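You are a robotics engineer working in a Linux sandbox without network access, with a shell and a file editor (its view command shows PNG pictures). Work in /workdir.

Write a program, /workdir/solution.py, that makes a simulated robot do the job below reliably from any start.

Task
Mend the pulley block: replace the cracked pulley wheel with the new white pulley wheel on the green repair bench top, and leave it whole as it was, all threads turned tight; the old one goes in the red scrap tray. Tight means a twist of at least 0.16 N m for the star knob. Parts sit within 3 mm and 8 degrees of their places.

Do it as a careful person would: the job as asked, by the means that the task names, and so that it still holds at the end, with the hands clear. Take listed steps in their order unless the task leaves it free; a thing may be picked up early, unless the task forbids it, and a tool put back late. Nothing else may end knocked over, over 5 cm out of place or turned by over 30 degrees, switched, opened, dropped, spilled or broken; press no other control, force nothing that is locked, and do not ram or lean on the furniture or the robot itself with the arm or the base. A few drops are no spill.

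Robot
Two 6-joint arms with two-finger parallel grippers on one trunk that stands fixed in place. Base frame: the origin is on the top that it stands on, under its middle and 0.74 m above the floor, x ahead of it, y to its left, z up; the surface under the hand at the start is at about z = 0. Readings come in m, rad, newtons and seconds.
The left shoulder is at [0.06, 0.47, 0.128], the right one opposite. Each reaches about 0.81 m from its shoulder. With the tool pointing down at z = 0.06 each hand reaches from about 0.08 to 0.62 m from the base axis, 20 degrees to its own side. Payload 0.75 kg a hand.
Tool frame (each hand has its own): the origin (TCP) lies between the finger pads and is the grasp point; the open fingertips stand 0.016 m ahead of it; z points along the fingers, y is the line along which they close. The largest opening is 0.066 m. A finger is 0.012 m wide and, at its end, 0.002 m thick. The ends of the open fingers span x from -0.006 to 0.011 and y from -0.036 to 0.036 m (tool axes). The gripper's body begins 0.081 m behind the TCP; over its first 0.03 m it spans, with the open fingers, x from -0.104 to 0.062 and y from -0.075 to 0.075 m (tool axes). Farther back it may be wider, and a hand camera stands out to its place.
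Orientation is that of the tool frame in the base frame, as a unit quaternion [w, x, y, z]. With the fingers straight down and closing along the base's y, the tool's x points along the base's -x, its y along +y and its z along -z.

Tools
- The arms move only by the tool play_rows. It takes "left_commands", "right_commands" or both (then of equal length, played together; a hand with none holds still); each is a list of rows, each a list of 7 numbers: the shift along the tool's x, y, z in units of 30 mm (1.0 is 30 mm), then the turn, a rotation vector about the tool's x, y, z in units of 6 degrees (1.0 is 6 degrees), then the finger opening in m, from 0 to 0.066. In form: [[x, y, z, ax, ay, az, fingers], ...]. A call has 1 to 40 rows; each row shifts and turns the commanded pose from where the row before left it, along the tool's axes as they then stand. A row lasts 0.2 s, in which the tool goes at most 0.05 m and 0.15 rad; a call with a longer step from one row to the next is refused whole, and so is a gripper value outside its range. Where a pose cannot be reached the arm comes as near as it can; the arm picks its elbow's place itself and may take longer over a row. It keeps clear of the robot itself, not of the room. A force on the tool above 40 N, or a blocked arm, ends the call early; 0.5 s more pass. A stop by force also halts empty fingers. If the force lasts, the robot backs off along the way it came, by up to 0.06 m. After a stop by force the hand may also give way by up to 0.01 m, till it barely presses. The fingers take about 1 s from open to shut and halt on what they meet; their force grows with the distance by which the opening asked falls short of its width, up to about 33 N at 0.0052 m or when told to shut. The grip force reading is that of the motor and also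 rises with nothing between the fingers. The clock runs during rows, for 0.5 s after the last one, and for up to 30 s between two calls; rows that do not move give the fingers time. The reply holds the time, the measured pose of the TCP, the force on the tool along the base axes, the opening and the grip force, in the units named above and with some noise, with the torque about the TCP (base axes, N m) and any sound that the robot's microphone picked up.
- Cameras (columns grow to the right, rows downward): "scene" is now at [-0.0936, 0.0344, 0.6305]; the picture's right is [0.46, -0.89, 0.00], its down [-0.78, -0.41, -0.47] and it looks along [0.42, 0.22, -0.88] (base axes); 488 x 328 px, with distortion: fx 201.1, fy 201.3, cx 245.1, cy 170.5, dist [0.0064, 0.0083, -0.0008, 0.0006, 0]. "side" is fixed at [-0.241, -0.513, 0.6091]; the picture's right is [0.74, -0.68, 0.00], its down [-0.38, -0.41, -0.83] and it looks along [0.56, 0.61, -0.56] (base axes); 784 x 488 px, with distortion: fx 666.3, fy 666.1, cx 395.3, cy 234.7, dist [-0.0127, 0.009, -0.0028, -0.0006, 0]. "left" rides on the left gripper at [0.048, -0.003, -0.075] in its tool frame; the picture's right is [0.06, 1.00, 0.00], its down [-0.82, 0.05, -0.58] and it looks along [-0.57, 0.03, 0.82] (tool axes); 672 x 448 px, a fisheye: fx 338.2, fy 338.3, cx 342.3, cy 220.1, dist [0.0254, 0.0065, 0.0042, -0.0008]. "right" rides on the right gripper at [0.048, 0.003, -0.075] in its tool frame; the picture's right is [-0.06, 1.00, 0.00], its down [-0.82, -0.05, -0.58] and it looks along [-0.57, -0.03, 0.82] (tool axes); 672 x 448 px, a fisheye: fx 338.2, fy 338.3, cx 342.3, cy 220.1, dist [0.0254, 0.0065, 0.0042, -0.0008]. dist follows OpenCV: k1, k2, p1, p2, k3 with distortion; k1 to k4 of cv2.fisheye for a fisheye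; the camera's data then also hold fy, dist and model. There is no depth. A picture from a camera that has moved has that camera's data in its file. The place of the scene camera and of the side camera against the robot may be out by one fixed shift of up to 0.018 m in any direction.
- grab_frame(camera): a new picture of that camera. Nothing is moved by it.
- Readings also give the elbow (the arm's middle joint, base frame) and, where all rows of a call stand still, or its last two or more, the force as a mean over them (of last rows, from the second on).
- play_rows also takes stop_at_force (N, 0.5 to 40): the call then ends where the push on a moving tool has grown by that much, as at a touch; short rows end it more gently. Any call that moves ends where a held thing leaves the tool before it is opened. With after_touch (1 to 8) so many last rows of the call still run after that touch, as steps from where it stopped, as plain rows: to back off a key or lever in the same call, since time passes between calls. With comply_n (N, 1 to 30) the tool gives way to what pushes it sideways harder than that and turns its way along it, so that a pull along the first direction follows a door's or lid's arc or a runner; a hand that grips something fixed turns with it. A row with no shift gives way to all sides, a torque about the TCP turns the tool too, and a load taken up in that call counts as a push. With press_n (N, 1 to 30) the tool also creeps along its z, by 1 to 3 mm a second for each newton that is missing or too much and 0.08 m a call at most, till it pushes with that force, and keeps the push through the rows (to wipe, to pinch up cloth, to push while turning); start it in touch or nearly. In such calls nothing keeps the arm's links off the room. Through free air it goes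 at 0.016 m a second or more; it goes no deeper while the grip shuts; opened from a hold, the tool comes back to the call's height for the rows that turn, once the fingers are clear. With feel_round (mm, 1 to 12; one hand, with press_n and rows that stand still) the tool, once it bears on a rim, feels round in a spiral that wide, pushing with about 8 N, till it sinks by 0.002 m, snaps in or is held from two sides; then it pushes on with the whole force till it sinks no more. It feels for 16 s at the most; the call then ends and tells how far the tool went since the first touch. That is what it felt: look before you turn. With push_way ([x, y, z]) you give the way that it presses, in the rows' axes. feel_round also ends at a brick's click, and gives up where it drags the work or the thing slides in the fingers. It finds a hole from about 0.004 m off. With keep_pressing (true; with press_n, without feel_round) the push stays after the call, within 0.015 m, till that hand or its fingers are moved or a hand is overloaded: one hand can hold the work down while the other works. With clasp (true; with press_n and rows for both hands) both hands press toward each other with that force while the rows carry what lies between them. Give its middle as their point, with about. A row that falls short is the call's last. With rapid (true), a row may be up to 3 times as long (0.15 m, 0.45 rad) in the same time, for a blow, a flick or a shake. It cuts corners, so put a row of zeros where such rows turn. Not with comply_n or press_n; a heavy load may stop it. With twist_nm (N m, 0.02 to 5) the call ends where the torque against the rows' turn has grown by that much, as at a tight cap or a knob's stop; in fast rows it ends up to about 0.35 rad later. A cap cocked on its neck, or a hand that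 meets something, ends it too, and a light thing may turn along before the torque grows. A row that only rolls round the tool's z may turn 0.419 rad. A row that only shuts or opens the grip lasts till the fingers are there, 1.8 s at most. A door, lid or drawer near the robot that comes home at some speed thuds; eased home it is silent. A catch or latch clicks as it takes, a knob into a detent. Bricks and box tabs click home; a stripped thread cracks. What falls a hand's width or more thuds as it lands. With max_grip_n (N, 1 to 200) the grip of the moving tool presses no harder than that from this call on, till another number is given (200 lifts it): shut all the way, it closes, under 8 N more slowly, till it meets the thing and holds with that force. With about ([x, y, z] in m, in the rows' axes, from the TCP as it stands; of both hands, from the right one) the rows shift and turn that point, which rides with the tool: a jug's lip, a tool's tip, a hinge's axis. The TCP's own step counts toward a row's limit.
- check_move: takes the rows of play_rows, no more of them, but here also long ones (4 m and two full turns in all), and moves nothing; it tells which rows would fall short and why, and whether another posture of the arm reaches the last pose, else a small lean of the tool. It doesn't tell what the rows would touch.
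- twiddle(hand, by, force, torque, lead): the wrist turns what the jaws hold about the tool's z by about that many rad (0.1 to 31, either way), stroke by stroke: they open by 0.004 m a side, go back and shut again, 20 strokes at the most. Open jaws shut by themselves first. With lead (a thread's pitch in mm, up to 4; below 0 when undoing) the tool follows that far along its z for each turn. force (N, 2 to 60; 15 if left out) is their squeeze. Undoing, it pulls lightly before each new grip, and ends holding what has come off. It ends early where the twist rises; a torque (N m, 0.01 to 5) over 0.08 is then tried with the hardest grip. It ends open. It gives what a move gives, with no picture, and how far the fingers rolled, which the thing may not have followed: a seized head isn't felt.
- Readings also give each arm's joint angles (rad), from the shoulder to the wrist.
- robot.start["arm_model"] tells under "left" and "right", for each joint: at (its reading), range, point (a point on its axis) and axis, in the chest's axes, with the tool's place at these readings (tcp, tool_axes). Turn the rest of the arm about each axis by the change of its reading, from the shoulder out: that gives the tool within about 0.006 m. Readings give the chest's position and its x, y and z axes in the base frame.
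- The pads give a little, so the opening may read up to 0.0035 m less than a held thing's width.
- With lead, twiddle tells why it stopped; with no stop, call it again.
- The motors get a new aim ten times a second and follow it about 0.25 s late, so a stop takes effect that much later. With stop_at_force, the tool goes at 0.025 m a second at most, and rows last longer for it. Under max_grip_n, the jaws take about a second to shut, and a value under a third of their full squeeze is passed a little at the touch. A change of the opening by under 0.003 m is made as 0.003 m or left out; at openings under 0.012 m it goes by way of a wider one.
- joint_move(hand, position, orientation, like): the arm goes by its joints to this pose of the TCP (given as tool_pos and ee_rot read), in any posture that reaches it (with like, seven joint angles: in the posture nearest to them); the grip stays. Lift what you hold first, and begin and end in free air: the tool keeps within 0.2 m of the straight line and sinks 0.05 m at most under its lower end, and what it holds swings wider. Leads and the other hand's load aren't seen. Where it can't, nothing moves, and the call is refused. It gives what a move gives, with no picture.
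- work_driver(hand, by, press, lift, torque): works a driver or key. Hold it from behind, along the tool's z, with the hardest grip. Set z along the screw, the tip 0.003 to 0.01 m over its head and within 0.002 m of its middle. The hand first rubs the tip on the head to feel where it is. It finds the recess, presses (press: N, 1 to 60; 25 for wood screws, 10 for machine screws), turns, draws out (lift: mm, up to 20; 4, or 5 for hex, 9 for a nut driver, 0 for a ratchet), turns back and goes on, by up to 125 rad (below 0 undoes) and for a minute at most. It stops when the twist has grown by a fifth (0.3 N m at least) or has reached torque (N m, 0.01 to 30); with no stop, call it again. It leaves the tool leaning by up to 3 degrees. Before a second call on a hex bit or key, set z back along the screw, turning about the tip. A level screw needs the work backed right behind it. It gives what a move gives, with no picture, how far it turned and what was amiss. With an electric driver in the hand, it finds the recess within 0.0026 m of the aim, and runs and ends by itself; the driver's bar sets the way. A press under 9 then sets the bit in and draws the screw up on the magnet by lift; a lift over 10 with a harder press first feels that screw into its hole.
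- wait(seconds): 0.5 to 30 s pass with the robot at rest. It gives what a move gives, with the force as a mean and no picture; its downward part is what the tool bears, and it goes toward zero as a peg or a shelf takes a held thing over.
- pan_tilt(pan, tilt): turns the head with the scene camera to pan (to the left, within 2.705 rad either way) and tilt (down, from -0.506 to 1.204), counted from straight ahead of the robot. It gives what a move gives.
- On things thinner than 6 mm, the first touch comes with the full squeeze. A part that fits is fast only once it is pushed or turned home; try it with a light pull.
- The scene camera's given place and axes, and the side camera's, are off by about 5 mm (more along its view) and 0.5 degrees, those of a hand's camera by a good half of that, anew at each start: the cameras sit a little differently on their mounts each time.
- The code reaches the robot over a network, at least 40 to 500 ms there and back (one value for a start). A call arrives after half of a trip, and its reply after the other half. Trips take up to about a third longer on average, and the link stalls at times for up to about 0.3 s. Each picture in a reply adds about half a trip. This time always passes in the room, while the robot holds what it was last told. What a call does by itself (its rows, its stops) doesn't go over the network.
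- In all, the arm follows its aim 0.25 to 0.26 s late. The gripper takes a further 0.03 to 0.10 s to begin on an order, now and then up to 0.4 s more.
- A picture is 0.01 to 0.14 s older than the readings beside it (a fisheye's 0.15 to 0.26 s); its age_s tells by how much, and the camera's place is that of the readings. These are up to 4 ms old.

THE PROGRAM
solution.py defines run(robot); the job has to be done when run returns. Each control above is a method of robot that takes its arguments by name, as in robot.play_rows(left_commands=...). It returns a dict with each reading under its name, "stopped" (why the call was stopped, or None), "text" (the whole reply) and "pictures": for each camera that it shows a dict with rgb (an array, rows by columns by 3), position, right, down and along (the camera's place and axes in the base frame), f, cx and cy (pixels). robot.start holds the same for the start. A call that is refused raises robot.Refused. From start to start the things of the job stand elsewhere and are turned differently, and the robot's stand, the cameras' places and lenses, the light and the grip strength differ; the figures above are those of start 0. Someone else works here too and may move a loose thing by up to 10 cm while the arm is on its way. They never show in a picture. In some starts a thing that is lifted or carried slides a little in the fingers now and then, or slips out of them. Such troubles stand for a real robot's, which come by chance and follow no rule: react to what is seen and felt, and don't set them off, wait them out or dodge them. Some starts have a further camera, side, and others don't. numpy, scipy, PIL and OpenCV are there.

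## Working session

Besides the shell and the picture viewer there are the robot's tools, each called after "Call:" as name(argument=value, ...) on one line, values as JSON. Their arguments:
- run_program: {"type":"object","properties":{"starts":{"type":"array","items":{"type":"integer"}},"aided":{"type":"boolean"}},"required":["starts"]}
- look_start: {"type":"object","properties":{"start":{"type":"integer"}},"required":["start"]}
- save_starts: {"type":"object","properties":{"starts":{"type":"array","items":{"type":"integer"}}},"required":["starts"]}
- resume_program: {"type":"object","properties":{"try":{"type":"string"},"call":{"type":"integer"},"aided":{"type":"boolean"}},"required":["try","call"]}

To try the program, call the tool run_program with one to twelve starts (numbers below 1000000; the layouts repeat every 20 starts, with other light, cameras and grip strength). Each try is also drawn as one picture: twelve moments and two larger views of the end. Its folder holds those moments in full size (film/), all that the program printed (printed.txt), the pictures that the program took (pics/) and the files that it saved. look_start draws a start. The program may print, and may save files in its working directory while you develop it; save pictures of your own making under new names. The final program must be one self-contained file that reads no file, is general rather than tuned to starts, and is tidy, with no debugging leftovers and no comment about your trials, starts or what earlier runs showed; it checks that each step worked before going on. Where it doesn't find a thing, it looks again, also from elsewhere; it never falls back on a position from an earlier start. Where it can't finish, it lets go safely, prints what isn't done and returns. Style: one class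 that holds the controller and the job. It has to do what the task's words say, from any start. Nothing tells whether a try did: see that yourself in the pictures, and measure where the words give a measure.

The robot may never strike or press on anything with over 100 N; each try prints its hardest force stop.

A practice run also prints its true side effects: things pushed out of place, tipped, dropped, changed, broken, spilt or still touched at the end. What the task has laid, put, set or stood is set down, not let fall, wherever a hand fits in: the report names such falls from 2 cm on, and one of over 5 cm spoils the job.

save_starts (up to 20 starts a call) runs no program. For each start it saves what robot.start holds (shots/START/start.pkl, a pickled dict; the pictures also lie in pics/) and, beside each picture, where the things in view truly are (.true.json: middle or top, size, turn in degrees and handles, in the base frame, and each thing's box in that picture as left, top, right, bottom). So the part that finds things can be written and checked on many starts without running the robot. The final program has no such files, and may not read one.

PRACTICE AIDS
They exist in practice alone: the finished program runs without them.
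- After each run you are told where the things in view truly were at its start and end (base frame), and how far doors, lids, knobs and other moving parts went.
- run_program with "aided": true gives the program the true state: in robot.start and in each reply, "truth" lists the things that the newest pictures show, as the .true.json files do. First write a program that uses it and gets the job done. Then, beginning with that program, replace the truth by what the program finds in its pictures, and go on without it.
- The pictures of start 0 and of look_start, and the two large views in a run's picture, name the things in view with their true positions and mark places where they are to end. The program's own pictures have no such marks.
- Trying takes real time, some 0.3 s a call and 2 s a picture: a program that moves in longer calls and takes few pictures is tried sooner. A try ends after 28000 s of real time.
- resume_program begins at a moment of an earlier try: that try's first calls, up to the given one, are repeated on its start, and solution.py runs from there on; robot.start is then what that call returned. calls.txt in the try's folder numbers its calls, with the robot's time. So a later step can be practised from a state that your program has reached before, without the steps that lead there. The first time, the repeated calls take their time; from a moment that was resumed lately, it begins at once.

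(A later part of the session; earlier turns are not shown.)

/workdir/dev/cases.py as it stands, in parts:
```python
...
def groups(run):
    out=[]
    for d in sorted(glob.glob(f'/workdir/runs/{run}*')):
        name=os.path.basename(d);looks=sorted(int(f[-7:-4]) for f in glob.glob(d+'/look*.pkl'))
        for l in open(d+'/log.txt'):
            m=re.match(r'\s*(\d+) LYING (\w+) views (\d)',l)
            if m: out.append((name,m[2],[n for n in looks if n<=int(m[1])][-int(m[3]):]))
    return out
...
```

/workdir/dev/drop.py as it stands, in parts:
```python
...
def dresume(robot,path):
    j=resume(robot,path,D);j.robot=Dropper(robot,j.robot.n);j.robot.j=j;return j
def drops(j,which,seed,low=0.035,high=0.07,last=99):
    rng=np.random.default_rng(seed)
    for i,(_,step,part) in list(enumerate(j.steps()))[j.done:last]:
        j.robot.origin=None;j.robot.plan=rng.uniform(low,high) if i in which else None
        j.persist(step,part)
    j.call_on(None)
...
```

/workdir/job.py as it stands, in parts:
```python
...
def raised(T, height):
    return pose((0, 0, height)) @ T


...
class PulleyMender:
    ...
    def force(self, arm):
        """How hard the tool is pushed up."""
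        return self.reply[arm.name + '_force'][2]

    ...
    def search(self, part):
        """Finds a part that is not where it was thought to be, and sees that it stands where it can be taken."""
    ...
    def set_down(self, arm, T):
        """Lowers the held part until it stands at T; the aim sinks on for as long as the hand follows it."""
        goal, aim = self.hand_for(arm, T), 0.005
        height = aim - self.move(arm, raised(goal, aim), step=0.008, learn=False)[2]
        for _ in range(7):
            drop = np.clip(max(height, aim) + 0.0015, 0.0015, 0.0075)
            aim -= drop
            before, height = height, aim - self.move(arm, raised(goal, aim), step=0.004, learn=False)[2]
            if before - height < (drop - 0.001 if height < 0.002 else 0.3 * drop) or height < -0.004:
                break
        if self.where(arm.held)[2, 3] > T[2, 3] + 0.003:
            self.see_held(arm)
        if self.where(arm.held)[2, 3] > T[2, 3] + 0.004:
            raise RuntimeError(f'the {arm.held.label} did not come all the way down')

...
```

Call:
run_program(starts=[175,180,183,184,186,188,191,193,195,213], aided=true)

```text
start 175: the program ran to its end; ended at 1181 s after 581 calls; force stops 0; side effects: none; picture: runs/042_start175/film.png
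truly, at the start (base frame, m): white pulley wheel middle [0.25, 0.001, 0.037], turned -90.0 degrees; white pulley wheel middle [0.115, 0.176, 0.009], turned 48.0 degrees; cover plate middle [0.25, -0.042, 0.058], turned -90.0 degrees; thick washer middle [0.25, 0.001, 0.066], turned -90.0 degrees; thick washer middle [0.25, -0.085, 0.066], turned -90.0 degrees; star knob middle [0.25, 0.001, 0.084], turned -90.0 degrees; star knob middle [0.25, -0.085, 0.084], turned -90.0 degrees; cracked pulley wheel middle [0.25, -0.085, 0.037], turned -90.0 degrees; red scrap tray top [0.256, -0.242, 0.004], turned -92.0 degrees; pulley leaflet middle [0.466, 0.001, 0.133], turned -93.0 degrees; axle plate middle [0.25, -0.042, 0.047], turned -90.0 degrees; red scrap tray middle [0.256, -0.242, 0.016], turned -92.0 degrees; valve stem middle [0.23, -0.387, 0.041], turned -90.0 degrees; tap body middle [0.318, -0.412, 0.032], turned -90.0 degrees; valve stem middle [0.23, -0.432, 0.041], turned -90.0 degrees; black gasket middle [0.23, -0.474, 0.039], turned -90.0 degrees
truly, at the end (base frame, m): brass spacer middle [0.249, 0.001, 0.05], turned -90.0 degrees; white pulley wheel middle [0.249, 0.001, 0.037], turned -90.0 degrees; brass spacer middle [0.249, -0.085, 0.05], turned -77.0 degrees; white pulley wheel middle [0.249, -0.085, 0.037], turned 18.0 degrees; cover plate middle [0.249, -0.041, 0.058], turned -90.0 degrees; thick washer middle [0.25, 0.001, 0.066], turned -91.0 degrees; thick washer middle [0.25, -0.084, 0.066], turned -105.0 degrees; star knob middle [0.25, 0.001, 0.084], turned -14.0 degrees; star knob middle [0.25, -0.085, 0.084], turned -16.0 degrees; cracked pulley wheel middle [0.235, -0.268, 0.013], turned 109.0 degrees; red scrap tray top [0.256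, -0.244, 0.004], turned -91.0 degrees; valve stem middle [0.23, -0.387, 0.041], turned -90.0 degrees; tap body middle [0.318, -0.412, 0.032], turned -90.0 degrees; valve stem middle [0.23, -0.432, 0.041], turned -90.0 degrees; black gasket middle [0.23, -0.474, 0.039], turned -90.0 degrees; tap body middle [0.318, -0.492, 0.032], turned -90.0 degrees
truly, parts that move: yellow welcome box lid flap turns from 90 (shut) to 0 (open) degrees: 0 at the start, 0 to 0 on the way, 0 at the end; yellow welcome box right lid wing turns from 90 (shut) to 0 (open) degrees: 0 at the start, 0 to 0 on the way, 0 at the end; yellow welcome box lid turns from 90 (shut) to 0 (open) degrees: 0 at the start, 0 to 0 on the way, 0 at the end
Trying again, because the cover slipped out of the fingers.
Trying again, because the cracked wheel slipped out of the fingers.
Trying again, because the cover slipped out of the fingers.
Trying again, because the cover slipped out of the fingers.
Trying again, because the knob is out of reach of the right arm.
DONE

start 180: the program ran to its end; ended at 1076 s after 491 calls; force stops 0; side effects: none; picture: runs/042_start180/film.png
truly, at the start (base frame, m): white pulley wheel middle [0.25, 0.1, 0.037], turned -90.0 degrees; white pulley wheel middle [0.175, 0.279, 0.009], turned 71.0 degrees; cover plate middle [0.25, 0.057, 0.058], turned -90.0 degrees; thick washer middle [0.25, 0.1, 0.066], turned -90.0 degrees; thick washer middle [0.25, 0.014, 0.066], turned -90.0 degrees; star knob middle [0.25, 0.1, 0.084], turned -90.0 degrees; star knob middle [0.25, 0.014, 0.084], turned -90.0 degrees; cracked pulley wheel middle [0.25, 0.015, 0.037], turned -90.0 degrees; red scrap tray top [0.174, -0.145, 0.004], turned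 -79.0 degrees; pulley leaflet middle [0.513, -0.055, 0.133], turned -86.0 degrees; axle plate middle [0.25, 0.057, 0.047], turned -90.0 degrees; red scrap tray middle [0.174, -0.145, 0.016], turned -79.0 degrees; tap body middle [0.318, -0.312, 0.032], turned -90.0 degrees; valve stem middle [0.23, -0.288, 0.041], turned -90.0 degrees; valve stem middle [0.23, -0.333, 0.041], turned -90.0 degrees; black gasket middle [0.23, -0.374, 0.039], turned -90.0 degrees
truly, at the end (base frame, m): white pulley wheel middle [0.25, 0.101, 0.037], turned -90.0 degrees; white pulley wheel middle [0.25, 0.014, 0.037], turned 41.0 degrees; cover plate middle [0.251, 0.057, 0.058], turned -90.0 degrees; thick washer middle [0.251, 0.1, 0.066], turned 86.0 degrees; thick washer middle [0.25, 0.015, 0.066], turned 47.0 degrees; star knob middle [0.25, 0.101, 0.084], turned 150.0 degrees; star knob middle [0.25, 0.015, 0.084], turned 146.0 degrees; cracked pulley wheel middle [0.196, -0.12, 0.013], turned -75.0 degrees; red scrap tray top [0.175, -0.143, 0.004], turned -79.0 degrees; black gasket middle [0.23, -0.416, 0.039], turned -90.0 degrees; black gasket middle [0.23, -0.374, 0.039], turned -90.0 degrees; tap body middle [0.318, -0.392, 0.032], turned -90.0 degrees; valve stem middle [0.23, -0.333, 0.041], turned -90.0 degrees; tap body middle [0.318, -0.312, 0.032], turned -90.0 degrees; valve stem middle [0.23, -0.288, 0.041], turned -90.0 degrees; red scrap tray middle [0.175, -0.143, 0.016], turned -79.0 degrees
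Trying again, because the washer slipped out of the fingers.
Trying again, because the washer slipped out of the fingers.
Trying again, because the cover slipped out of the fingers.
Trying again, because the spacer slipped out of the fingers.
Trying again, because the cracked wheel slipped out of the fingers.
Trying again, because a knob sits askew in the fingers.
DONE

start 183: the program ran to its end; ended at 2002 s after 880 calls; force stops 0; side effects: pb washer on the floor; picture: runs/042_start183/film.png
truly, at the start (base frame, m): white pulley wheel middle [0.25, 0.101, 0.037], turned -90.0 degrees; white pulley wheel middle [0.368, 0.029, 0.009], turned 66.0 degrees; cover plate middle [0.25, 0.058, 0.058], turned -90.0 degrees; thick washer middle [0.25, 0.101, 0.066], turned -90.0 degrees; thick washer middle [0.25, 0.015, 0.066], turned -90.0 degrees; star knob middle [0.25, 0.101, 0.084], turned -90.0 degrees; star knob middle [0.25, 0.015, 0.084], turned -90.0 degrees; cracked pulley wheel middle [0.25, 0.015, 0.037], turned -90.0 degrees; red scrap tray top [0.343, -0.144, 0.004], turned -74.0 degrees; red scrap tray middle [0.343, -0.144, 0.016], turned -74.0 degrees; pulley leaflet middle [0.556, -0.073, 0.133], turned -97.0 degrees; tap body middle [0.318, -0.312, 0.032], turned -90.0 degrees; valve stem middle [0.23, -0.287, 0.041], turned -90.0 degrees; axle plate middle [0.25, 0.058, 0.047], turned -90.0 degrees; valve stem middle [0.23, -0.332, 0.041], turned -90.0 degrees; black gasket middle [0.23, -0.374, 0.039], turned -90.0 degrees
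truly, at the end (base frame, m): white pulley wheel middle [0.25, 0.1, 0.037], turned -90.0 degrees; white pulley wheel middle [0.368, 0.029, 0.009], turned 66.0 degrees; cover plate middle [0.249, 0.058, 0.058], turned -90.0 degrees; thick washer middle [0.249, 0.101, 0.066], turned -90.0 degrees; thick washer middle [-1.004, -0.344, -0.727], turned -162.0 degrees; star knob middle [0.111, 0.217, 0.014], turned -30.0 degrees; star knob middle [0.159, -0.06, 0.014], turned 60.0 degrees; cracked pulley wheel middle [0.25, 0.014, 0.037], turned -90.0 degrees; red scrap tray top [0.343, -0.144, 0.004], turned -74.0 degrees; black gasket middle [0.23, -0.374, 0.039], turned -90.0 degrees; black gasket middle [0.23, -0.416, 0.039], turned -90.0 degrees; tap body middle [0.318, -0.392, 0.032], turned -90.0 degrees; valve stem middle [0.23, -0.332, 0.041], turned -90.0 degrees; tap body middle [0.318, -0.312, 0.032], turned -90.0 degrees; valve stem middle [0.23, -0.287, 0.041], turned -90.0 degrees; red scrap tray middle [0.343, -0.144, 0.016], turned -74.0 degrees
truly, parts that move: yellow welcome box lid flap turns from 90 (shut) to 0 (open) degrees: 0 at the start, 0 to 0 on the way, 0 at the end
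Trying again, because the knob slipped out of the fingers.
Trying again, because the fingers did not close on the washer.
Trying again, because the washer slipped out of the fingers.
Trying again, because the washer is nowhere to be seen.
Trying again, because the washer is nowhere to be seen.
Trying again, because the washer is nowhere to be seen.
Trying again, because the washer is nowhere to be seen.
Trying again, because the washer is nowhere to be seen.
Trying again, because the washer is nowhere to be seen.
GAVE UP that went wrong eight times

start 184: the program ran to its end; ended at 1440 s after 697 calls; force stops 0; side effects: none; picture: runs/042_start184/film.png
truly, at the start (base frame, m): white pulley wheel middle [0.25, 0.05, 0.037], turned -90.0 degrees; white pulley wheel middle [0.231, 0.201, 0.009], turned -165.0 degrees; cover plate middle [0.25, 0.007, 0.058], turned -90.0 degrees; thick washer middle [0.25, 0.05, 0.066], turned -90.0 degrees; thick washer middle [0.25, -0.036, 0.066], turned -90.0 degrees; star knob middle [0.25, 0.05, 0.084], turned -90.0 degrees; star knob middle [0.25, -0.036, 0.084], turned -90.0 degrees; cracked pulley wheel middle [0.25, -0.035, 0.037], turned -90.0 degrees; red scrap tray top [0.32, -0.211, 0.004], turned -119.0 degrees; red scrap tray middle [0.32, -0.211, 0.016], turned -119.0 degrees; axle plate middle [0.25, 0.007, 0.047], turned -90.0 degrees; tap body middle [0.318, -0.362, 0.032], turned -90.0 degrees; valve stem middle [0.23, -0.338, 0.041], turned -90.0 degrees; valve stem middle [0.23, -0.383, 0.041], turned -90.0 degrees; tap body middle [0.318, -0.442, 0.032], turned -90.0 degrees; black gasket middle [0.23, -0.424, 0.039], turned -90.0 degrees
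truly, at the end (base frame, m): white pulley wheel middle [0.25, 0.051, 0.037], turned -90.0 degrees; white pulley wheel middle [0.25, -0.035, 0.037], turned 163.0 degrees; cover plate middle [0.249, 0.008, 0.058], turned -90.0 degrees; thick washer middle [0.251, 0.05, 0.066], turned -77.0 degrees; thick washer middle [0.25, -0.035, 0.066], turned -120.0 degrees; star knob middle [0.25, 0.051, 0.084], turned 148.0 degrees; star knob middle [0.25, -0.035, 0.084], turned -93.0 degrees; cracked pulley wheel middle [0.348, -0.214, 0.013], turned -117.0 degrees; red scrap tray top [0.32, -0.211, 0.004], turned -119.0 degrees; black gasket middle [0.23, -0.424, 0.039], turned -90.0 degrees; valve stem middle [0.23, -0.383, 0.041], turned -90.0 degrees; tap body middle [0.318, -0.362, 0.032], turned -90.0 degrees; valve stem middle [0.23, -0.338, 0.041], turned -90.0 degrees; tap body middle [0.318, -0.442, 0.032], turned -90.0 degrees; black gasket middle [0.23, -0.466, 0.039], turned -90.0 degrees; red scrap tray middle [0.32, -0.211, 0.016], turned -119.0 degrees
truly, parts that move: yellow welcome box lid flap turns from 90 (shut) to 0 (open) degrees: 0 at the start, 0 to 0 on the way, 0 at the end
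Trying again, because the knob slipped out of the fingers.
Trying again, because the knob slipped out of the fingers.
Trying again, because the knob slipped out of the fingers.
Trying again, because the washer slipped out of the fingers.
Trying again, because the washer slipped out of the fingers.
Trying again, because the cracked wheel slipped out of the fingers.
Trying again, because the spacer slipped out of the fingers.
Trying again, because the washer slipped out of the fingers.
Trying again, because the washer slipped out of the fingers.
DONE

start 186: the program ran to its end; ended at 1098 s after 513 calls; force stops 0; side effects: none; picture: runs/042_start186/film.png
truly, at the start (base frame, m): white pulley wheel middle [0.25, 0.101, 0.037], turned -90.0 degrees; white pulley wheel middle [0.338, 0.063, 0.009], turned 82.0 degrees; cover plate middle [0.25, 0.058, 0.058], turned -90.0 degrees; thick washer middle [0.25, 0.101, 0.066], turned -90.0 degrees; thick washer middle [0.25, 0.015, 0.066], turned -90.0 degrees; star knob middle [0.25, 0.101, 0.084], turned -90.0 degrees; star knob middle [0.25, 0.015, 0.084], turned -90.0 degrees; cracked pulley wheel middle [0.25, 0.015, 0.037], turned -90.0 degrees; red scrap tray top [0.382, -0.168, 0.004], turned -90.0 degrees; red scrap tray middle [0.382, -0.168, 0.016], turned -90.0 degrees; axle plate middle [0.25, 0.058, 0.047], turned -90.0 degrees; pulley leaflet middle [0.541, 0.13, 0.133], turned -88.0 degrees; tap body middle [0.318, -0.312, 0.032], turned -90.0 degrees; valve stem middle [0.23, -0.287, 0.041], turned -90.0 degrees; valve stem middle [0.23, -0.332, 0.041], turned -90.0 degrees; tap body middle [0.318, -0.392, 0.032], turned -90.0 degrees
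truly, at the end (base frame, m): white pulley wheel middle [0.251, 0.101, 0.037], turned -90.0 degrees; white pulley wheel middle [0.249, 0.014, 0.037], turned 51.0 degrees; cover plate middle [0.25, 0.058, 0.058], turned -90.0 degrees; thick washer middle [0.251, 0.1, 0.066], turned -180.0 degrees; thick washer middle [0.25, 0.015, 0.066], turned -19.0 degrees; star knob middle [0.25, 0.101, 0.084], turned 95.0 degrees; star knob middle [0.25, 0.015, 0.084], turned -89.0 degrees; cracked pulley wheel middle [0.381, -0.167, 0.013], turned -75.0 degrees; red scrap tray top [0.382, -0.168, 0.004], turned -90.0 degrees; black gasket middle [0.23, -0.374, 0.039], turned -90.0 degrees; black gasket middle [0.23, -0.416, 0.039], turned -90.0 degrees; tap body middle [0.318, -0.392, 0.032], turned -90.0 degrees; valve stem middle [0.23, -0.332, 0.041], turned -90.0 degrees; tap body middle [0.318, -0.312, 0.032], turned -90.0 degrees; valve stem middle [0.23, -0.287, 0.041], turned -90.0 degrees; red scrap tray middle [0.382, -0.168, 0.016], turned -90.0 degrees
truly, parts that move: yellow welcome box lid flap turns from 90 (shut) to 0 (open) degrees: 0 at the start, 0 to 0 on the way, 0 at the end
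Trying again, because the washer slipped out of the fingers.
Trying again, because the washer slipped out of the fingers.
Trying again, because the cracked wheel slipped out of the fingers.
Trying again, because the spacer slipped out of the fingers.
DONE

start 188: the program ran to its end; ended at 3199 s after 1486 calls; force stops 0; side effects: none; picture: runs/042_start188/film.png
truly, at the start (base frame, m): white pulley wheel middle [0.25, 0.151, 0.037], turned -90.0 degrees; white pulley wheel middle [0.287, 0.356, 0.009], turned 81.0 degrees; cover plate middle [0.25, 0.108, 0.058], turned -90.0 degrees; thick washer middle [0.25, 0.151, 0.066], turned -90.0 degrees; thick washer middle [0.25, 0.065, 0.066], turned -90.0 degrees; star knob middle [0.25, 0.151, 0.084], turned -90.0 degrees; star knob middle [0.25, 0.065, 0.084], turned -90.0 degrees; cracked pulley wheel middle [0.25, 0.065, 0.037], turned -90.0 degrees; red scrap tray top [0.149, -0.088, 0.004], turned -117.0 degrees; axle plate middle [0.25, 0.108, 0.047], turned -90.0 degrees; red scrap tray middle [0.149, -0.088, 0.016], turned -117.0 degrees; valve stem middle [0.23, -0.237, 0.041], turned -90.0 degrees; tap body middle [0.318, -0.262, 0.032], turned -90.0 degrees; pulley leaflet middle [0.544, 0.09, 0.133], turned -91.0 degrees; valve stem middle [0.23, -0.282, 0.041], turned -90.0 degrees; black gasket middle [0.23, -0.324, 0.039], turned -90.0 degrees
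truly, at the end (base frame, m): white pulley wheel middle [0.25, 0.151, 0.037], turned -90.0 degrees; white pulley wheel middle [0.25, 0.064, 0.037], turned 22.0 degrees; cover plate middle [0.25, 0.108, 0.058], turned -90.0 degrees; thick washer middle [-0.05, 0.533, 0.013], turned 132.0 degrees; thick washer middle [0.25, 0.065, 0.066], turned -75.0 degrees; star knob middle [0.161, 0.246, 0.014], turned -30.0 degrees; star knob middle [0.132, 0.097, 0.014], turned -90.0 degrees; cracked pulley wheel middle [0.148, -0.087, 0.013], turned -36.0 degrees; red scrap tray top [0.149, -0.088, 0.004], turned -117.0 degrees; black gasket middle [0.23, -0.366, 0.039], turned -90.0 degrees; tap body middle [0.318, -0.342, 0.032], turned -90.0 degrees; black gasket middle [0.23, -0.324, 0.039], turned -90.0 degrees; valve stem middle [0.23, -0.282, 0.041], turned -90.0 degrees; tap body middle [0.318, -0.262, 0.032], turned -90.0 degrees; valve stem middle [0.23, -0.237, 0.041], turned -90.0 degrees; axle plate middle [0.25, 0.108, 0.047], turned -90.0 degrees
truly, parts that move: yellow welcome box lid flap turns from 90 (shut) to 0 (open) degrees: 0 at the start, 0 to 0 on the way, 0 at the end
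Trying again, because the knob slipped out of the fingers.
Trying again, because the spacer slipped out of the fingers.
Trying again, because the cracked wheel slipped out of the fingers.
Trying again, because the spacer slipped out of the fingers.
Trying again, because the washer slipped out of the fingers.
Trying again, because the washer is nowhere to be seen.
Trying again, because the washer is nowhere to be seen.
Trying again, because the washer is nowhere to be seen.
Trying again, because the washer is nowhere to be seen.
Trying again, because the washer is nowhere to be seen.
Trying again, because the washer is nowhere to be seen.
Trying again, because the washer is nowhere to be seen.
GAVE UP that went wrong eight times

start 191: the program ran to its end; ended at 1187 s after 597 calls; force stops 0; side effects: none; picture: runs/042_start191/film.png
truly, at the start (base frame, m): white pulley wheel middle [0.25, 0.15, 0.037], turned -90.0 degrees; white pulley wheel middle [0.132, 0.271, 0.009], turned 166.0 degrees; cover plate middle [0.25, 0.107, 0.058], turned -90.0 degrees; thick washer middle [0.25, 0.15, 0.066], turned -90.0 degrees; thick washer middle [0.25, 0.064, 0.066], turned -90.0 degrees; star knob middle [0.25, 0.15, 0.084], turned -90.0 degrees; star knob middle [0.25, 0.064, 0.084], turned -90.0 degrees; cracked pulley wheel middle [0.25, 0.065, 0.037], turned -90.0 degrees; red scrap tray top [0.303, -0.102, 0.004], turned -100.0 degrees; red scrap tray middle [0.303, -0.102, 0.016], turned -100.0 degrees; axle plate middle [0.25, 0.107, 0.047], turned -90.0 degrees; valve stem middle [0.23, -0.238, 0.041], turned -90.0 degrees; pulley leaflet middle [0.553, 0.007, 0.133], turned -104.0 degrees; tap body middle [0.318, -0.262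, 0.032], turned -90.0 degrees; valve stem middle [0.23, -0.283, 0.041], turned -90.0 degrees; black gasket middle [0.23, -0.324, 0.039], turned -90.0 degrees
truly, at the end (base frame, m): white pulley wheel middle [0.25, 0.151, 0.037], turned -90.0 degrees; white pulley wheel middle [0.25, 0.064, 0.037], turned 122.0 degrees; cover plate middle [0.25, 0.108, 0.058], turned -90.0 degrees; thick washer middle [0.25, 0.151, 0.066], turned -136.0 degrees; thick washer middle [0.25, 0.065, 0.066], turned 154.0 degrees; star knob middle [0.25, 0.151, 0.084], turned 35.0 degrees; star knob middle [0.25, 0.065, 0.084], turned -150.0 degrees; cracked pulley wheel middle [0.302, -0.107, 0.013], turned 153.0 degrees; red scrap tray top [0.304, -0.103, 0.004], turned -100.0 degrees; black gasket middle [0.23, -0.366, 0.039], turned -90.0 degrees; black gasket middle [0.23, -0.324, 0.039], turned -90.0 degrees; tap body middle [0.318, -0.342, 0.032], turned -90.0 degrees; valve stem middle [0.23, -0.283, 0.041], turned -90.0 degrees; tap body middle [0.318, -0.262, 0.032], turned -90.0 degrees; valve stem middle [0.23, -0.238, 0.041], turned -90.0 degrees; axle plate middle [0.25, 0.108, 0.047], turned -90.0 degrees
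Trying again, because the cover slipped out of the fingers.
Trying again, because the cracked wheel slipped out of the fingers.
Trying again, because the new wheel slipped out of the fingers.
Trying again, because the washer slipped out of the fingers.
Trying again, because the knob slipped out of the fingers.
Trying again, because the knob slipped out of the fingers.
DONE

start 193: the program ran to its end; ended at 788 s after 397 calls; force stops 0; side effects: none; picture: runs/042_start193/film.png
truly, at the start (base frame, m): white pulley wheel middle [0.25, 0.0, 0.037], turned -90.0 degrees; white pulley wheel middle [0.125, 0.037, 0.009], turned 129.0 degrees; cover plate middle [0.25, -0.043, 0.058], turned -90.0 degrees; thick washer middle [0.25, 0.0, 0.066], turned -90.0 degrees; thick washer middle [0.25, -0.086, 0.066], turned -90.0 degrees; star knob middle [0.25, 0.0, 0.084], turned -90.0 degrees; star knob middle [0.25, -0.086, 0.084], turned -90.0 degrees; cracked pulley wheel middle [0.25, -0.085, 0.037], turned -90.0 degrees; red scrap tray top [0.286, -0.265, 0.004], turned -80.0 degrees; tap body middle [0.318, -0.412, 0.032], turned -90.0 degrees; axle plate middle [0.25, -0.043, 0.047], turned -90.0 degrees; tap body middle [0.318, -0.492, 0.032], turned -90.0 degrees; valve stem middle [0.23, -0.433, 0.041], turned -90.0 degrees; valve stem middle [0.23, -0.388, 0.041], turned -90.0 degrees; black gasket middle [0.23, -0.474, 0.039], turned -90.0 degrees; pulley leaflet middle [0.558, -0.109, 0.133], turned -87.0 degrees
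truly, at the end (base frame, m): white pulley wheel middle [0.25, 0.001, 0.037], turned -90.0 degrees; white pulley wheel middle [0.25, -0.085, 0.037], turned 176.0 degrees; cover plate middle [0.249, -0.042, 0.058], turned -91.0 degrees; thick washer middle [0.25, 0.0, 0.066], turned -3.0 degrees; thick washer middle [0.249, -0.085, 0.066], turned -76.0 degrees; star knob middle [0.25, 0.0, 0.084], turned 163.0 degrees; star knob middle [0.25, -0.086, 0.084], turned 164.0 degrees; cracked pulley wheel middle [0.257, -0.241, 0.013], turned -120.0 degrees; red scrap tray top [0.286, -0.265, 0.004], turned -80.0 degrees; tap body middle [0.318, -0.412, 0.032], turned -90.0 degrees; valve stem middle [0.23, -0.388, 0.041], turned -90.0 degrees; valve stem middle [0.23, -0.433, 0.041], turned -90.0 degrees; black gasket middle [0.23, -0.474, 0.039], turned -90.0 degrees; tap body middle [0.318, -0.492, 0.032], turned -90.0 degrees; black gasket middle [0.23, -0.516, 0.039], turned -90.0 degrees; red scrap tray middle [0.286, -0.265, 0.016], turned -80.0 degrees
truly, parts that move: yellow welcome box lid flap turns from 90 (shut) to 0 (open) degrees: 0 at the start, 0 to 0 on the way, 0 at the end; yellow welcome box right lid wing turns from 90 (shut) to 0 (open) degrees: 0 at the start, 0 to 0 on the way, 0 at the end; yellow welcome box lid turns from 90 (shut) to 0 (open) degrees: 0 at the start, 0 to 0 on the way, 0 at the end
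Trying again, because the cracked wheel slipped out of the fingers.
Trying again, because the washer slipped out of the fingers.
DONE

start 195: the program ran to its end; ended at 898 s after 452 calls; force stops 0; side effects: none; picture: runs/042_start195/film.png
truly, at the start (base frame, m): white pulley wheel middle [0.25, 0.0, 0.037], turned -90.0 degrees; white pulley wheel middle [0.115, 0.176, 0.009], turned 48.0 degrees; cover plate middle [0.25, -0.043, 0.058], turned -90.0 degrees; thick washer middle [0.25, 0.0, 0.066], turned -90.0 degrees; thick washer middle [0.25, -0.086, 0.066], turned -90.0 degrees; star knob middle [0.25, 0.0, 0.084], turned -90.0 degrees; star knob middle [0.25, -0.086, 0.084], turned -90.0 degrees; cracked pulley wheel middle [0.25, -0.085, 0.037], turned -90.0 degrees; red scrap tray top [0.256, -0.242, 0.004], turned -92.0 degrees; axle plate middle [0.25, -0.043, 0.047], turned -90.0 degrees; pulley leaflet middle [0.466, 0.001, 0.133], turned -93.0 degrees; tap body middle [0.318, -0.412, 0.032], turned -90.0 degrees; valve stem middle [0.23, -0.388, 0.041], turned -90.0 degrees; tap body middle [0.318, -0.492, 0.032], turned -90.0 degrees; valve stem middle [0.23, -0.433, 0.041], turned -90.0 degrees; black gasket middle [0.23, -0.474, 0.039], turned -90.0 degrees
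truly, at the end (base frame, m): brass spacer middle [0.25, 0.0, 0.05], turned -91.0 degrees; white pulley wheel middle [0.25, 0.0, 0.037], turned -91.0 degrees; brass spacer middle [0.249, -0.086, 0.024], turned -92.0 degrees; brass spacer middle [0.249, -0.086, 0.05], turned -93.0 degrees; white pulley wheel middle [0.25, -0.086, 0.037], turned 153.0 degrees; cover plate middle [0.249, -0.043, 0.058], turned -90.0 degrees; thick washer middle [0.249, 0.0, 0.066], turned -74.0 degrees; thick washer middle [0.249, -0.086, 0.066], turned -113.0 degrees; star knob middle [0.25, 0.0, 0.084], turned -14.0 degrees; star knob middle [0.25, -0.086, 0.084], turned 103.0 degrees; cracked pulley wheel middle [0.234, -0.221, 0.013], turned -118.0 degrees; red scrap tray top [0.256, -0.242, 0.004], turned -92.0 degrees; valve stem middle [0.23, -0.388, 0.041], turned -90.0 degrees; tap body middle [0.318, -0.412, 0.032], turned -90.0 degrees; valve stem middle [0.23, -0.433, 0.041], turned -90.0 degrees; black gasket middle [0.23, -0.474, 0.039], turned -90.0 degrees
truly, parts that move: yellow welcome box lid flap turns from 90 (shut) to 0 (open) degrees: 0 at the start, 0 to 0 on the way, 0 at the end; yellow welcome box right lid wing turns from 90 (shut) to 0 (open) degrees: 0 at the start, 0 to 0 on the way, 0 at the end; yellow welcome box lid turns from 90 (shut) to 0 (open) degrees: 0 at the start, 0 to 0 on the way, 0 at the end; yellow welcome box left lid wing turns from 90 (shut) to 0 (open) degrees: 0 at the start, 0 to 0 on the way, 0 at the end
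Trying again, because the washer slipped out of the fingers.
Trying again, because the cover slipped out of the fingers.
Trying again, because the cracked wheel slipped out of the fingers.
DONE

start 213: the program ran to its end; ended at 1066 s after 507 calls; force stops 0; side effects: none; picture: runs/042_start213/film.png
truly, at the start (base frame, m): white pulley wheel middle [0.25, 0.001, 0.037], turned -90.0 degrees; white pulley wheel middle [0.125, 0.037, 0.009], turned 129.0 degrees; cover plate middle [0.25, -0.042, 0.058], turned -90.0 degrees; thick washer middle [0.25, 0.001, 0.066], turned -90.0 degrees; thick washer middle [0.25, -0.085, 0.066], turned -90.0 degrees; star knob middle [0.25, 0.001, 0.084], turned -90.0 degrees; star knob middle [0.25, -0.085, 0.084], turned -90.0 degrees; cracked pulley wheel middle [0.25, -0.085, 0.037], turned -90.0 degrees; red scrap tray top [0.287, -0.265, 0.004], turned -80.0 degrees; axle plate middle [0.25, -0.042, 0.047], turned -90.0 degrees; red scrap tray middle [0.287, -0.265, 0.016], turned -80.0 degrees; tap body middle [0.318, -0.412, 0.032], turned -90.0 degrees; valve stem middle [0.23, -0.387, 0.041], turned -90.0 degrees; pulley leaflet middle [0.558, -0.109, 0.133], turned -87.0 degrees; valve stem middle [0.23, -0.432, 0.041], turned -90.0 degrees; black gasket middle [0.23, -0.474, 0.039], turned -90.0 degrees
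truly, at the end (base frame, m): white pulley wheel middle [0.25, 0.001, 0.037], turned -90.0 degrees; white pulley wheel middle [0.25, -0.085, 0.037], turned -108.0 degrees; cover plate middle [0.25, -0.042, 0.058], turned -91.0 degrees; thick washer middle [0.25, 0.0, 0.066], turned -139.0 degrees; thick washer middle [0.249, -0.085, 0.066], turned -2.0 degrees; star knob middle [0.25, 0.001, 0.084], turned 158.0 degrees; star knob middle [0.25, -0.085, 0.084], turned -81.0 degrees; cracked pulley wheel middle [0.288, -0.265, 0.013], turned 90.0 degrees; red scrap tray top [0.287, -0.265, 0.004], turned -80.0 degrees; valve stem middle [0.23, -0.387, 0.041], turned -90.0 degrees; tap body middle [0.318, -0.412, 0.032], turned -90.0 degrees; valve stem middle [0.23, -0.432, 0.041], turned -90.0 degrees; black gasket middle [0.23, -0.474, 0.039], turned -90.0 degrees; tap body middle [0.318, -0.492, 0.032], turned -90.0 degrees; black gasket middle [0.23, -0.516, 0.039], turned -90.0 degrees; red scrap tray middle [0.287, -0.265, 0.016], turned -80.0 degrees
truly, parts that move: yellow welcome box lid flap turns from 90 (shut) to 0 (open) degrees: 0 at the start, 0 to 0 on the way, 0 at the end; yellow welcome box right lid wing turns from 90 (shut) to 0 (open) degrees: 0 at the start, 0 to 0 on the way, 0 at the end
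Trying again, because the cracked wheel slipped out of the fingers.
Trying again, because the new wheel slipped out of the fingers.
Trying again, because the washer slipped out of the fingers.
Trying again, because the knob slipped out of the fingers.
DONE
```

```bash
cd /workdir; cp job.py dev/job_v12.py; grep -h "SCRAPPED\|IN TRAY" runs/042_*/log.txt | cut -c1-150; echo; grep -h LOWER runs/042_start175/log.txt | cut -c1-150; echo; grep -h LOWER runs/042_*/log.txt | awk '{n=0;for(i=1;i<=NF;i++) if($i~/>/) n++; c[n]++; split($NF,a,"/"); f=a[2]+0; if(f>m)m=f} END{for(k in c) print k,c[k]; print "max F",m}'; grep -h LOWER runs/042_*/log.txt | awk '{split($NF,a,"/"); if(a[2]+0>16) print}' | cut -c1-150 | head
```

```text
  200 IN TRAY True [-20.67 -24.03   2.68]
  200 SCRAPPED True [-20.67 -24.03   2.68] [([-9, -226, 15], 180)] [([12, -202, 18], 0)]
  271 IN TRAY True [23.92 18.76  2.64]
  271 SCRAPPED True [23.92 18.76  2.64] [([-56, -176, 14], 0)] [([-77, -199, 17], 0)]
  367 IN TRAY True [ 11.46 -26.82   2.75]
  367 SCRAPPED True [ 11.46 -26.82   2.75] [([97, -219, 14], 180)] [([69, -217, 17], 0)]
  253 IN TRAY False [-60.29  30.94  32.22]
  269 IN TRAY False [-282.75  -21.33   -1.54]
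  285 SCRAPPED False [-0.26  1.11  3.84] [([122, -224, 14], 0)] [([123, -225, 17], 0)]
  245 IN TRAY False [95.25 10.28  0.35]
  261 SCRAPPED False [-0.33  0.42  5.49] [([-111, -194, 15], 0)] [([-110, -195, 18], 0)]
  220 IN TRAY False [21.91 71.45 23.45]
  237 IN TRAY False [-97.56 205.07  -1.4 ]
  253 SCRAPPED False [-1.48  0.84  3.25] [([51, -213, 13], 0)] [([53, -209, 16], 0)]
  177 IN TRAY True [-24.59  30.16   2.76]
  177 SCRAPPED True [-24.59  30.16   2.76] [([15, -200, 13], 0)] [([44, -225, 15], 0)]
  219 IN TRAY True [-19.98  21.08   4.28]
  219 SCRAPPED True [-19.98  21.08   4.28] [([-11, -177, 14], 0)] [([11, -198, 17], 0)]
  180 IN TRAY False [-8.2  87.4  31.93]
  196 IN TRAY False [-306.57  124.25    0.07]
  212 SCRAPPED False [0.24 0.71 5.38] [([45, -227, 14], 180)] [([44, -227, 17], 0)]

  55 LOWER right knob z0 5.0>7.3/2N -2.5>1.1/10N
  90 LOWER right knob z0 5.0>6.6/2N -2.5>1.2/16N
  106 LOWER right washer z0 5.0>6.7/3N -2.5>0.5/14N
  122 LOWER right washer z0 5.0>4.5/2N -1.5>1.0/10N
  159 LOWER right cover z0 5.0>3.4/2N -1.5>0.8/21N
  173 LOWER right spacer z0 5.0>5.3/3N -1.8>0.6/17N
  214 LOWER left new wheel z0 5.0>4.9/1N -1.5>0.5/8N
  236 LOWER right new wheel z28 5.0>2.2/2N -1.5>0.4/15N
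  257 LOWER right spacer z46 5.0>2.9/3N -1.5>-0.1/13N
  390 LOWER right cover z54 5.0>5.5/2N -2.0>0.8/9N
  413 LOWER right washer z62 5.0>4.7/2N -1.5>0.6/6N
  434 LOWER right washer z62 5.0>4.9/2N -1.5>0.5/10N
  487 LOWER left knob z0 5.0>6.7/2N -2.5>0.9/-1N

2 101
3 7
4 1
max F 34
  159 LOWER right cover z0 5.0>3.4/2N -1.5>0.8/21N
  173 LOWER right spacer z0 5.0>5.3/3N -1.8>0.6/17N
  106 LOWER left knob z0 5.0>2.9/2N -1.5>0.6/19N
  140 LOWER left knob z0 5.0>6.2/3N -2.5>1.0/19N
  150 LOWER right spacer z0 5.0>5.9/2N -2.4>-0.6/12N -3.9>-1.2/20N -5.4>-1.1/34N
  171 LOWER right cover z0 5.0>3.8/1N -1.5>0.6/17N
  313 LOWER right cover z54 5.0>0.6/4N -1.5>0.5/17N
  91 LOWER right knob z0 5.0>4.2/2N -1.5>0.8/17N
```

```bash
cd /workdir && python3 - <<'E'
import re,glob,numpy as np
rows=[]
for f in sorted(glob.glob('runs/0[234]*_start*/log.txt')):
    L=open(f).read().split('\n')
    for i,l in enumerate(L):
        m=re.search(r'LOST (washer|spacer) \[\s*(\S+)\s+(\S+)\s+(\S+?)\s*\] (.*)',l)
        if not m: continue
        p=np.array(m.groups()[1:4],float);deliberate='DROP' in L[i-1];q=None;tilt=None
        for k in L[i+1:i+40]:
            if 'LOST' in k: break
            n=re.search(r'LYING \w+ views \d overlap (\S+) middle \[\s*(\S+)\s+(\S+)\s+(\S+?)\s*\] tilt (\d+)',k)
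            if n and float(n.group(1))>0.55: q=np.array(n.groups()[1:4],float);tilt=int(n.group(5));break
            if 'FOUND' in k and 'seated' in k: q=p;tilt=-1;break
            if 'SEARCH FAILED' in k: break
        rows.append((f[5:17],m.group(1),deliberate,p,q,tilt))
for r in rows:
    if r[1]=='washer' and (not r[2] or r[0][:3] in('037','042')): print(r[0],'D' if r[2] else 'NAT',r[3].astype(int),None if r[4] is None else (r[4].astype(int),int(np.linalg.norm((r[4]-r[3])[:2]))),r[5])
E
```

```text
025_start73/ NAT [ -1 -43  93] (array([ -1, -43,  93]), 0) -1
025_start76/ NAT [  7 -10 100] None None
025_start79/ NAT [ 1 44 82] None None
027_start84/ NAT [81 60 37] (array([54, 57,  5]), 27) 0
027_start90/ NAT [ -64 -221   61] None None
027_start90/ NAT [ -57 -220   62] None None
027_start90/ NAT [ -56 -217   60] None None
027_start90/ NAT [ -51 -216   60] None None
030_start99/ NAT [-115 -144   61] None None
030_start99/ NAT [-116 -141   56] None None
030_start99/ NAT [-108 -140   60] None None
030_start99/ NAT [-108 -139   58] None None
032_start125 NAT [ 54 327   6] None None
037_start130 D [-68  89  70] (array([-166,  123,    4]), 103) 0
037_start131 D [-51 -95  64] None None
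037_start132 D [68 86 73] (array([58, 60,  4]), 28) 0
037_start132 D [-37  72  87] (array([-50, 114,   4]), 44) 0
037_start133 D [-31 -89  78] None None
037_start134 D [-37  26  74] (array([-13, -16,  67]), 49) 0
037_start134 D [-115   81   63] (array([-67,  51,   4]), 57) 0
037_start134 D [-58  61  61] (array([-78,  98,   5]), 41) 0
037_start134 D [-152   97   37] (array([-170,  102,    5]), 19) 0
037_start135 D [-6 43 95] (array([-6, 43, 95]), 0) -1
037_start135 D [-39  64  71] (array([-47,  69,   5]), 8) 0
037_start136 D [-190   69   36] (array([-211,   80,    3]), 23) 0
037_start137 D [43 53 82] (array([52, 21,  5]), 32) 0
037_start137 D [-39 130  68] (array([-126,  181,    4]), 101) 0
037_start137 D [ 78 132  42] (array([ 78, 134,   3]), 1) 0
037_start138 D [-1 93 85] (array([-3, 77, 67]), 16) 0
037_start138 D [-59 128  37] (array([-61, 138,   3]), 10) 0
037_start138 D [ -3 114  79] (array([  8, 139,   3]), 27) 0
037_start139 D [-25 149  38] (array([-27, 170,   4]), 20) 0
037_start139 D [-70  68  66] (array([-108,   82,    3]), 40) 0
037_start149 D [-93  76  49] (array([-126,  116,    4]), 51) 0
037_start149 D [-136   86   44] (array([-182,  101,    4]), 48) 0
042_start180 D [  4 132  63] (array([ 25, 324,   4]), 194) 0
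042_start180 D [-126   78   62] (array([-88,  54,   4]), 45) 0
042_start183 D [-27  58  88] None None
042_start184 NAT [ 0 43 92] (array([ 0, 43, 92]), 0) -1
042_start184 D [146  73  53] (array([109,  88,   3]), 38) 0
042_start184 D [-39 -45  92] (array([-59, -49,   5]), 20) 0
042_start184 NAT [181 123  34] (array([228, 141,   4]), 50) 0
042_start186 D [33 80 89] (array([55, 44,  4]), 42) 0
042_start186 D [  5 212  37] (array([  8, 185,   4]), 27) 0
042_start188 D [-4 78 93] (array([-119,   -6,   30]), 143) 0
042_start191 D [  0 -42  93] (array([74, -4,  3]), 82) 0
042_start193 D [-40  -3  81] (array([-73, -38,   4]), 48) 0
042_start195 NAT [  0 -41  94] (array([  0, -41,  94]), 0) -1
042_start213 D [  0 -42  94] (array([ -65, -104,    4]), 90) 0
```

```bash
cd /workdir && awk '/LOST washer/{f=1} f' runs/042_start188/log.txt | head -24 | cut -c1-230; echo; awk '/CHECKPOINT 2/{f=1} f' runs/042_start183/log.txt | head -16 | cut -c1-200; echo; awk '/CHECKPOINT 12/{f=1} f' runs/042_start175/log.txt | head -24 | cut -c1-200
```

```text
  398 LOST washer [-4.45 78.71 93.62] stopped: the held thing left the tool (test)
  398 FREE HANDS
  401 SEARCH washer
  407 places 3 [[-130.0, -17.0, 4.0], [-104.0, 3.0, 34.0], [-41.0, 58.0, 94.0]]
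  413 LYING washer views 3 overlap 0.56 middle [-119.28   -6.95   30.  ] tilt 0 az 0 low 26.0 cpu 0.2 TRUTH [([-306, 427, 15], 90), ([-8, -42, 68], 0)]
  413 stands False [0.22, 0.2, 0.23]
  419 LYING washer views 3 overlap 0.55 middle [-118.53   -6.54   27.  ] tilt 0 az 0 low 23.1 cpu 0.2 TRUTH [([-306, 427, 15], 90), ([-8, -42, 68], 0)]
  419 stands False [0.21, 0.25, 0.24]
  428 places 1 [[-110.0, -7.0, 4.0], [120.0, 429.0, 4.0], [98.0, 403.0, 34.0]]
  434 LYING washer views 3 overlap 0.55 middle [-119.26   -7.29   30.  ] tilt 0 az 0 low 26.0 cpu 0.2 TRUTH [([-306, 427, 15], 90), ([-8, -42, 68], 0)]
  434 stands False [0.25, 0.2, 0.2]
  452 places 3 [[-116.0, -7.0, 28.0], [-142.0, -28.0, 4.0], [237.0, -252.0, 4.0]]
  458 LYING washer views 3 overlap 0.55 middle [-118.85   -6.54   28.  ] tilt 0 az 0 low 24.1 cpu 0.2 TRUTH [([-306, 427, 15], 90), ([-8, -42, 68], 0)]
  458 stands False [0.24, 0.21, 0.17]
  462 LYING washer views 2 overlap 0.57 middle [-116.6    -5.72   34.  ] tilt 0 az 0 low 30.1 cpu 0.1 TRUTH [([-306, 427, 15], 90), ([-8, -42, 68], 0)]
  462 stands False [0.14, 0.22]
  476 places 3 [[-104.0, 10.0, 34.0], [-128.0, -23.0, 16.0], [-148.0, -48.0, 4.0]]
  482 LYING washer views 3 overlap 0.54 middle [-117.22   -8.94   28.  ] tilt 0 az 0 low 24.1 cpu 0.2 TRUTH [([-306, 427, 15], 90), ([-8, -42, 68], 0)]
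  482 stands False [0.23, 0.23, 0.2]
  488 LYING washer views 3 overlap 0.55 middle [-118.72   -7.1    30.  ] tilt 0 az 0 low 26.0 cpu 0.2 TRUTH [([-306, 427, 15], 90), ([-8, -42, 68], 0)]
  488 stands False [0.21, 0.15, 0.2]
  492 LYING washer views 2 overlap 0.56 middle [-118.72   -8.6    34.  ] tilt 0 az 0 low 30.1 cpu 0.1 TRUTH [([-306, 427, 15], 90), ([-8, -42, 68], 0)]
  492 stands False [0.12, 0.19]
  498 places 3 [[-118.0, -4.0, 28.0], [-117.0, -37.0, 4.0]]

  106 CHECKPOINT 2 lay_aside ['knob'] clock 284.1 wall 593
  108 plate [0. 0. 0.] [0.42]
  122 gripped washer None tcp [ -0.13 -46.5   77.67] w 0.0317 F [3.3, -6.0, 3.5] q6 -0.38
  122 FREE HANDS
  127 plate [ 0.46 -1.71 -0.  ] [0.49]
  133 gripped washer [ 5.5   0.   18.48] tcp [  0.69 -50.25  80.5 ] w 0.0248 F [-0.7, 0.9, -0.3] q6 -0.38
  134 DROP washer 87
  135 LOST washer [-27.07  58.8   88.69] stopped: the held thing left the tool (test)
  135 FREE HANDS
  138 SEARCH washer
  144 places 3 []
  147 places 1 [[42.0, -241.0, 4.0], [105.0, 456.0, 28.0], [20.0, -215.0, 34.0]]
  174 places 3 []
  180 places 3 [[-10.0, -50.0, 40.0], [1.0, -13.0, 58.0], [14.0, 25.0, 76.0]]
  204 places 3 []
  211 places 3 [[38.0, -203.0, 4.0], [49.0, -240.0, 4.0], [18.0, -229.0, 34.0]]

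  438 CHECKPOINT 12 put_back ['washer'] clock 852.6 wall 1502
  440 locate knob False [-77.3   79.44   0.6 ] change [0. 0. 0. 0.] [0.1, 0.23]
  440 SEARCH knob
  446 places 3 [[-57.0, 107.0, 10.0], [88.0, 150.0, 28.0], [2.0, -27.0, 4.0]]
  453 LYING knob views 3 overlap 0.85 middle [-53.9  105.12  19.05] tilt 61 az 18 low -0.0 cpu 0.3 TRUTH [([-54, 104, 18], 60), ([-230, -98, 16], 0)]
  453 stands False [0.42, 0.27, 0.27]
  453 stray room 11.5
  462 picked stray, lean 0 tcp [-58.23 105.22  67.91] w 0.04 F [0.2, -1.2, -4.9] q6 -1.81
  468 tipped out, lean 35 tcp [-119.64  199.6    73.42] w 0.0596 F [-1.3, 0.6, -3.9] q6 0.7
  474 places 3 [[-112.0, 196.0, 22.0], [5.0, -42.0, 22.0], [-15.0, 1.0, 46.0]]
  474 LYING knob views 3 overlap 0.84 middle [-111.65  195.73   20.25] tilt 0 az 0 low 0.0 cpu 0.3 TRUTH [([-106, 197, 16], 0), ([-230, -98, 16], 0)]
  474 stands True [0.92, 0.94, 0.92]
  474 FOUND knob  [-111.89  195.48    0.63] [([-106, 197, 16], 0), ([-230, -98, 16], 0)]
  474 FREE HANDS
  478 locate knob True [-112.32  195.99    1.26] change [ -0.43   0.51   0.62 -11.39] [0.85]
  483 gripped knob [ 2.15  0.   25.28] tcp [-111.69  194.03   26.54] w 0.0348 F [-1.5, 3.0, -0.2] q6 0.03
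  485 held knob [ 2.13  0.03 24.52] change [ 0.02  0.03  0.76 -0.    1.31 12.61] foot [-102.36  -17.54   34.85] [0.72, 0.77]
  487 LOWER left knob z0 5.0>6.7/2N -2.5>0.9/-1N
  487 set down 0.9 tcp [-99.74 -22.26  25.47] w 0.0348 F [2.0, -10.3, -0.8] q6 1.41
  491 locate knob True [-100.78  -26.59    0.69] change [ 1.08 -4.13  0.69 -6.68] [0.72, 0.72]
  494 locate knob True [-100.12  -26.8     0.86] change [ 0.66 -0.21  0.17 -0.03] [0.77]
  497 gripped knob [-1.61  0.   23.68] tcp [-101.6   -26.07   24.56] w 0.0348 F [0.5, 3.8, 1.9] q6 1.37
  502 held knob [-1.31 -0.04 23.35] change [-0.3  -0.04  0.33 -0.    2.77 -1.41] foot [  0.19  45.07 104.18] [0.81]
  505 threaded 1.2 [0. 0.] tcp [  0.92  44.21 104.18] w 0.0348 F [2.5, 1.6, 11.2] q6 -2.62
```

```bash
cd /workdir && python3 - <<'E'
s=open('job.py').read()
a='''            if before - height < (drop - 0.001 if height < 0.002 else 0.3 * drop) or height < -0.004:
                break
'''
b='''            touches = before - height < drop - 0.001 or self.force(arm) > 10 or height < -0.004
            if height < 0.002 and touches or before - height < 0.3 * drop:
                break
'''
assert a in s
open('job.py','w').write(s.replace(a,b))
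E
cp job.py frozen/; grep CHECKPOINT runs/042_start193/log.txt | head -4; cat > solution.py <<'E'
import sys; sys.path[:0]=['/workdir/frozen']
import job
sys.path[1:1]=['/workdir/dev']
from drop import *
def run(robot):
    j=dresume(robot,'042_start193/state025.pkl');sd=j.set_down;offs=[0.011,0.02,-0.008]
    def set_down(a,T):
        d=offs.pop(0);a.command=raised(a.command,-d)
        try: sd(a,T)
        finally: a.command=raised(a.command,d)
    j.set_down=set_down
    drops(j,[],0,last=3)
E
```

```text
  25 CHECKPOINT 0 prepare [] clock 56.2 wall 97
  58 CHECKPOINT 1 lay_aside ['knob'] clock 153.9 wall 317
  90 CHECKPOINT 2 lay_aside ['knob'] clock 248.3 wall 507
  105 CHECKPOINT 3 lay_aside ['washer'] clock 272.0 wall 551
```

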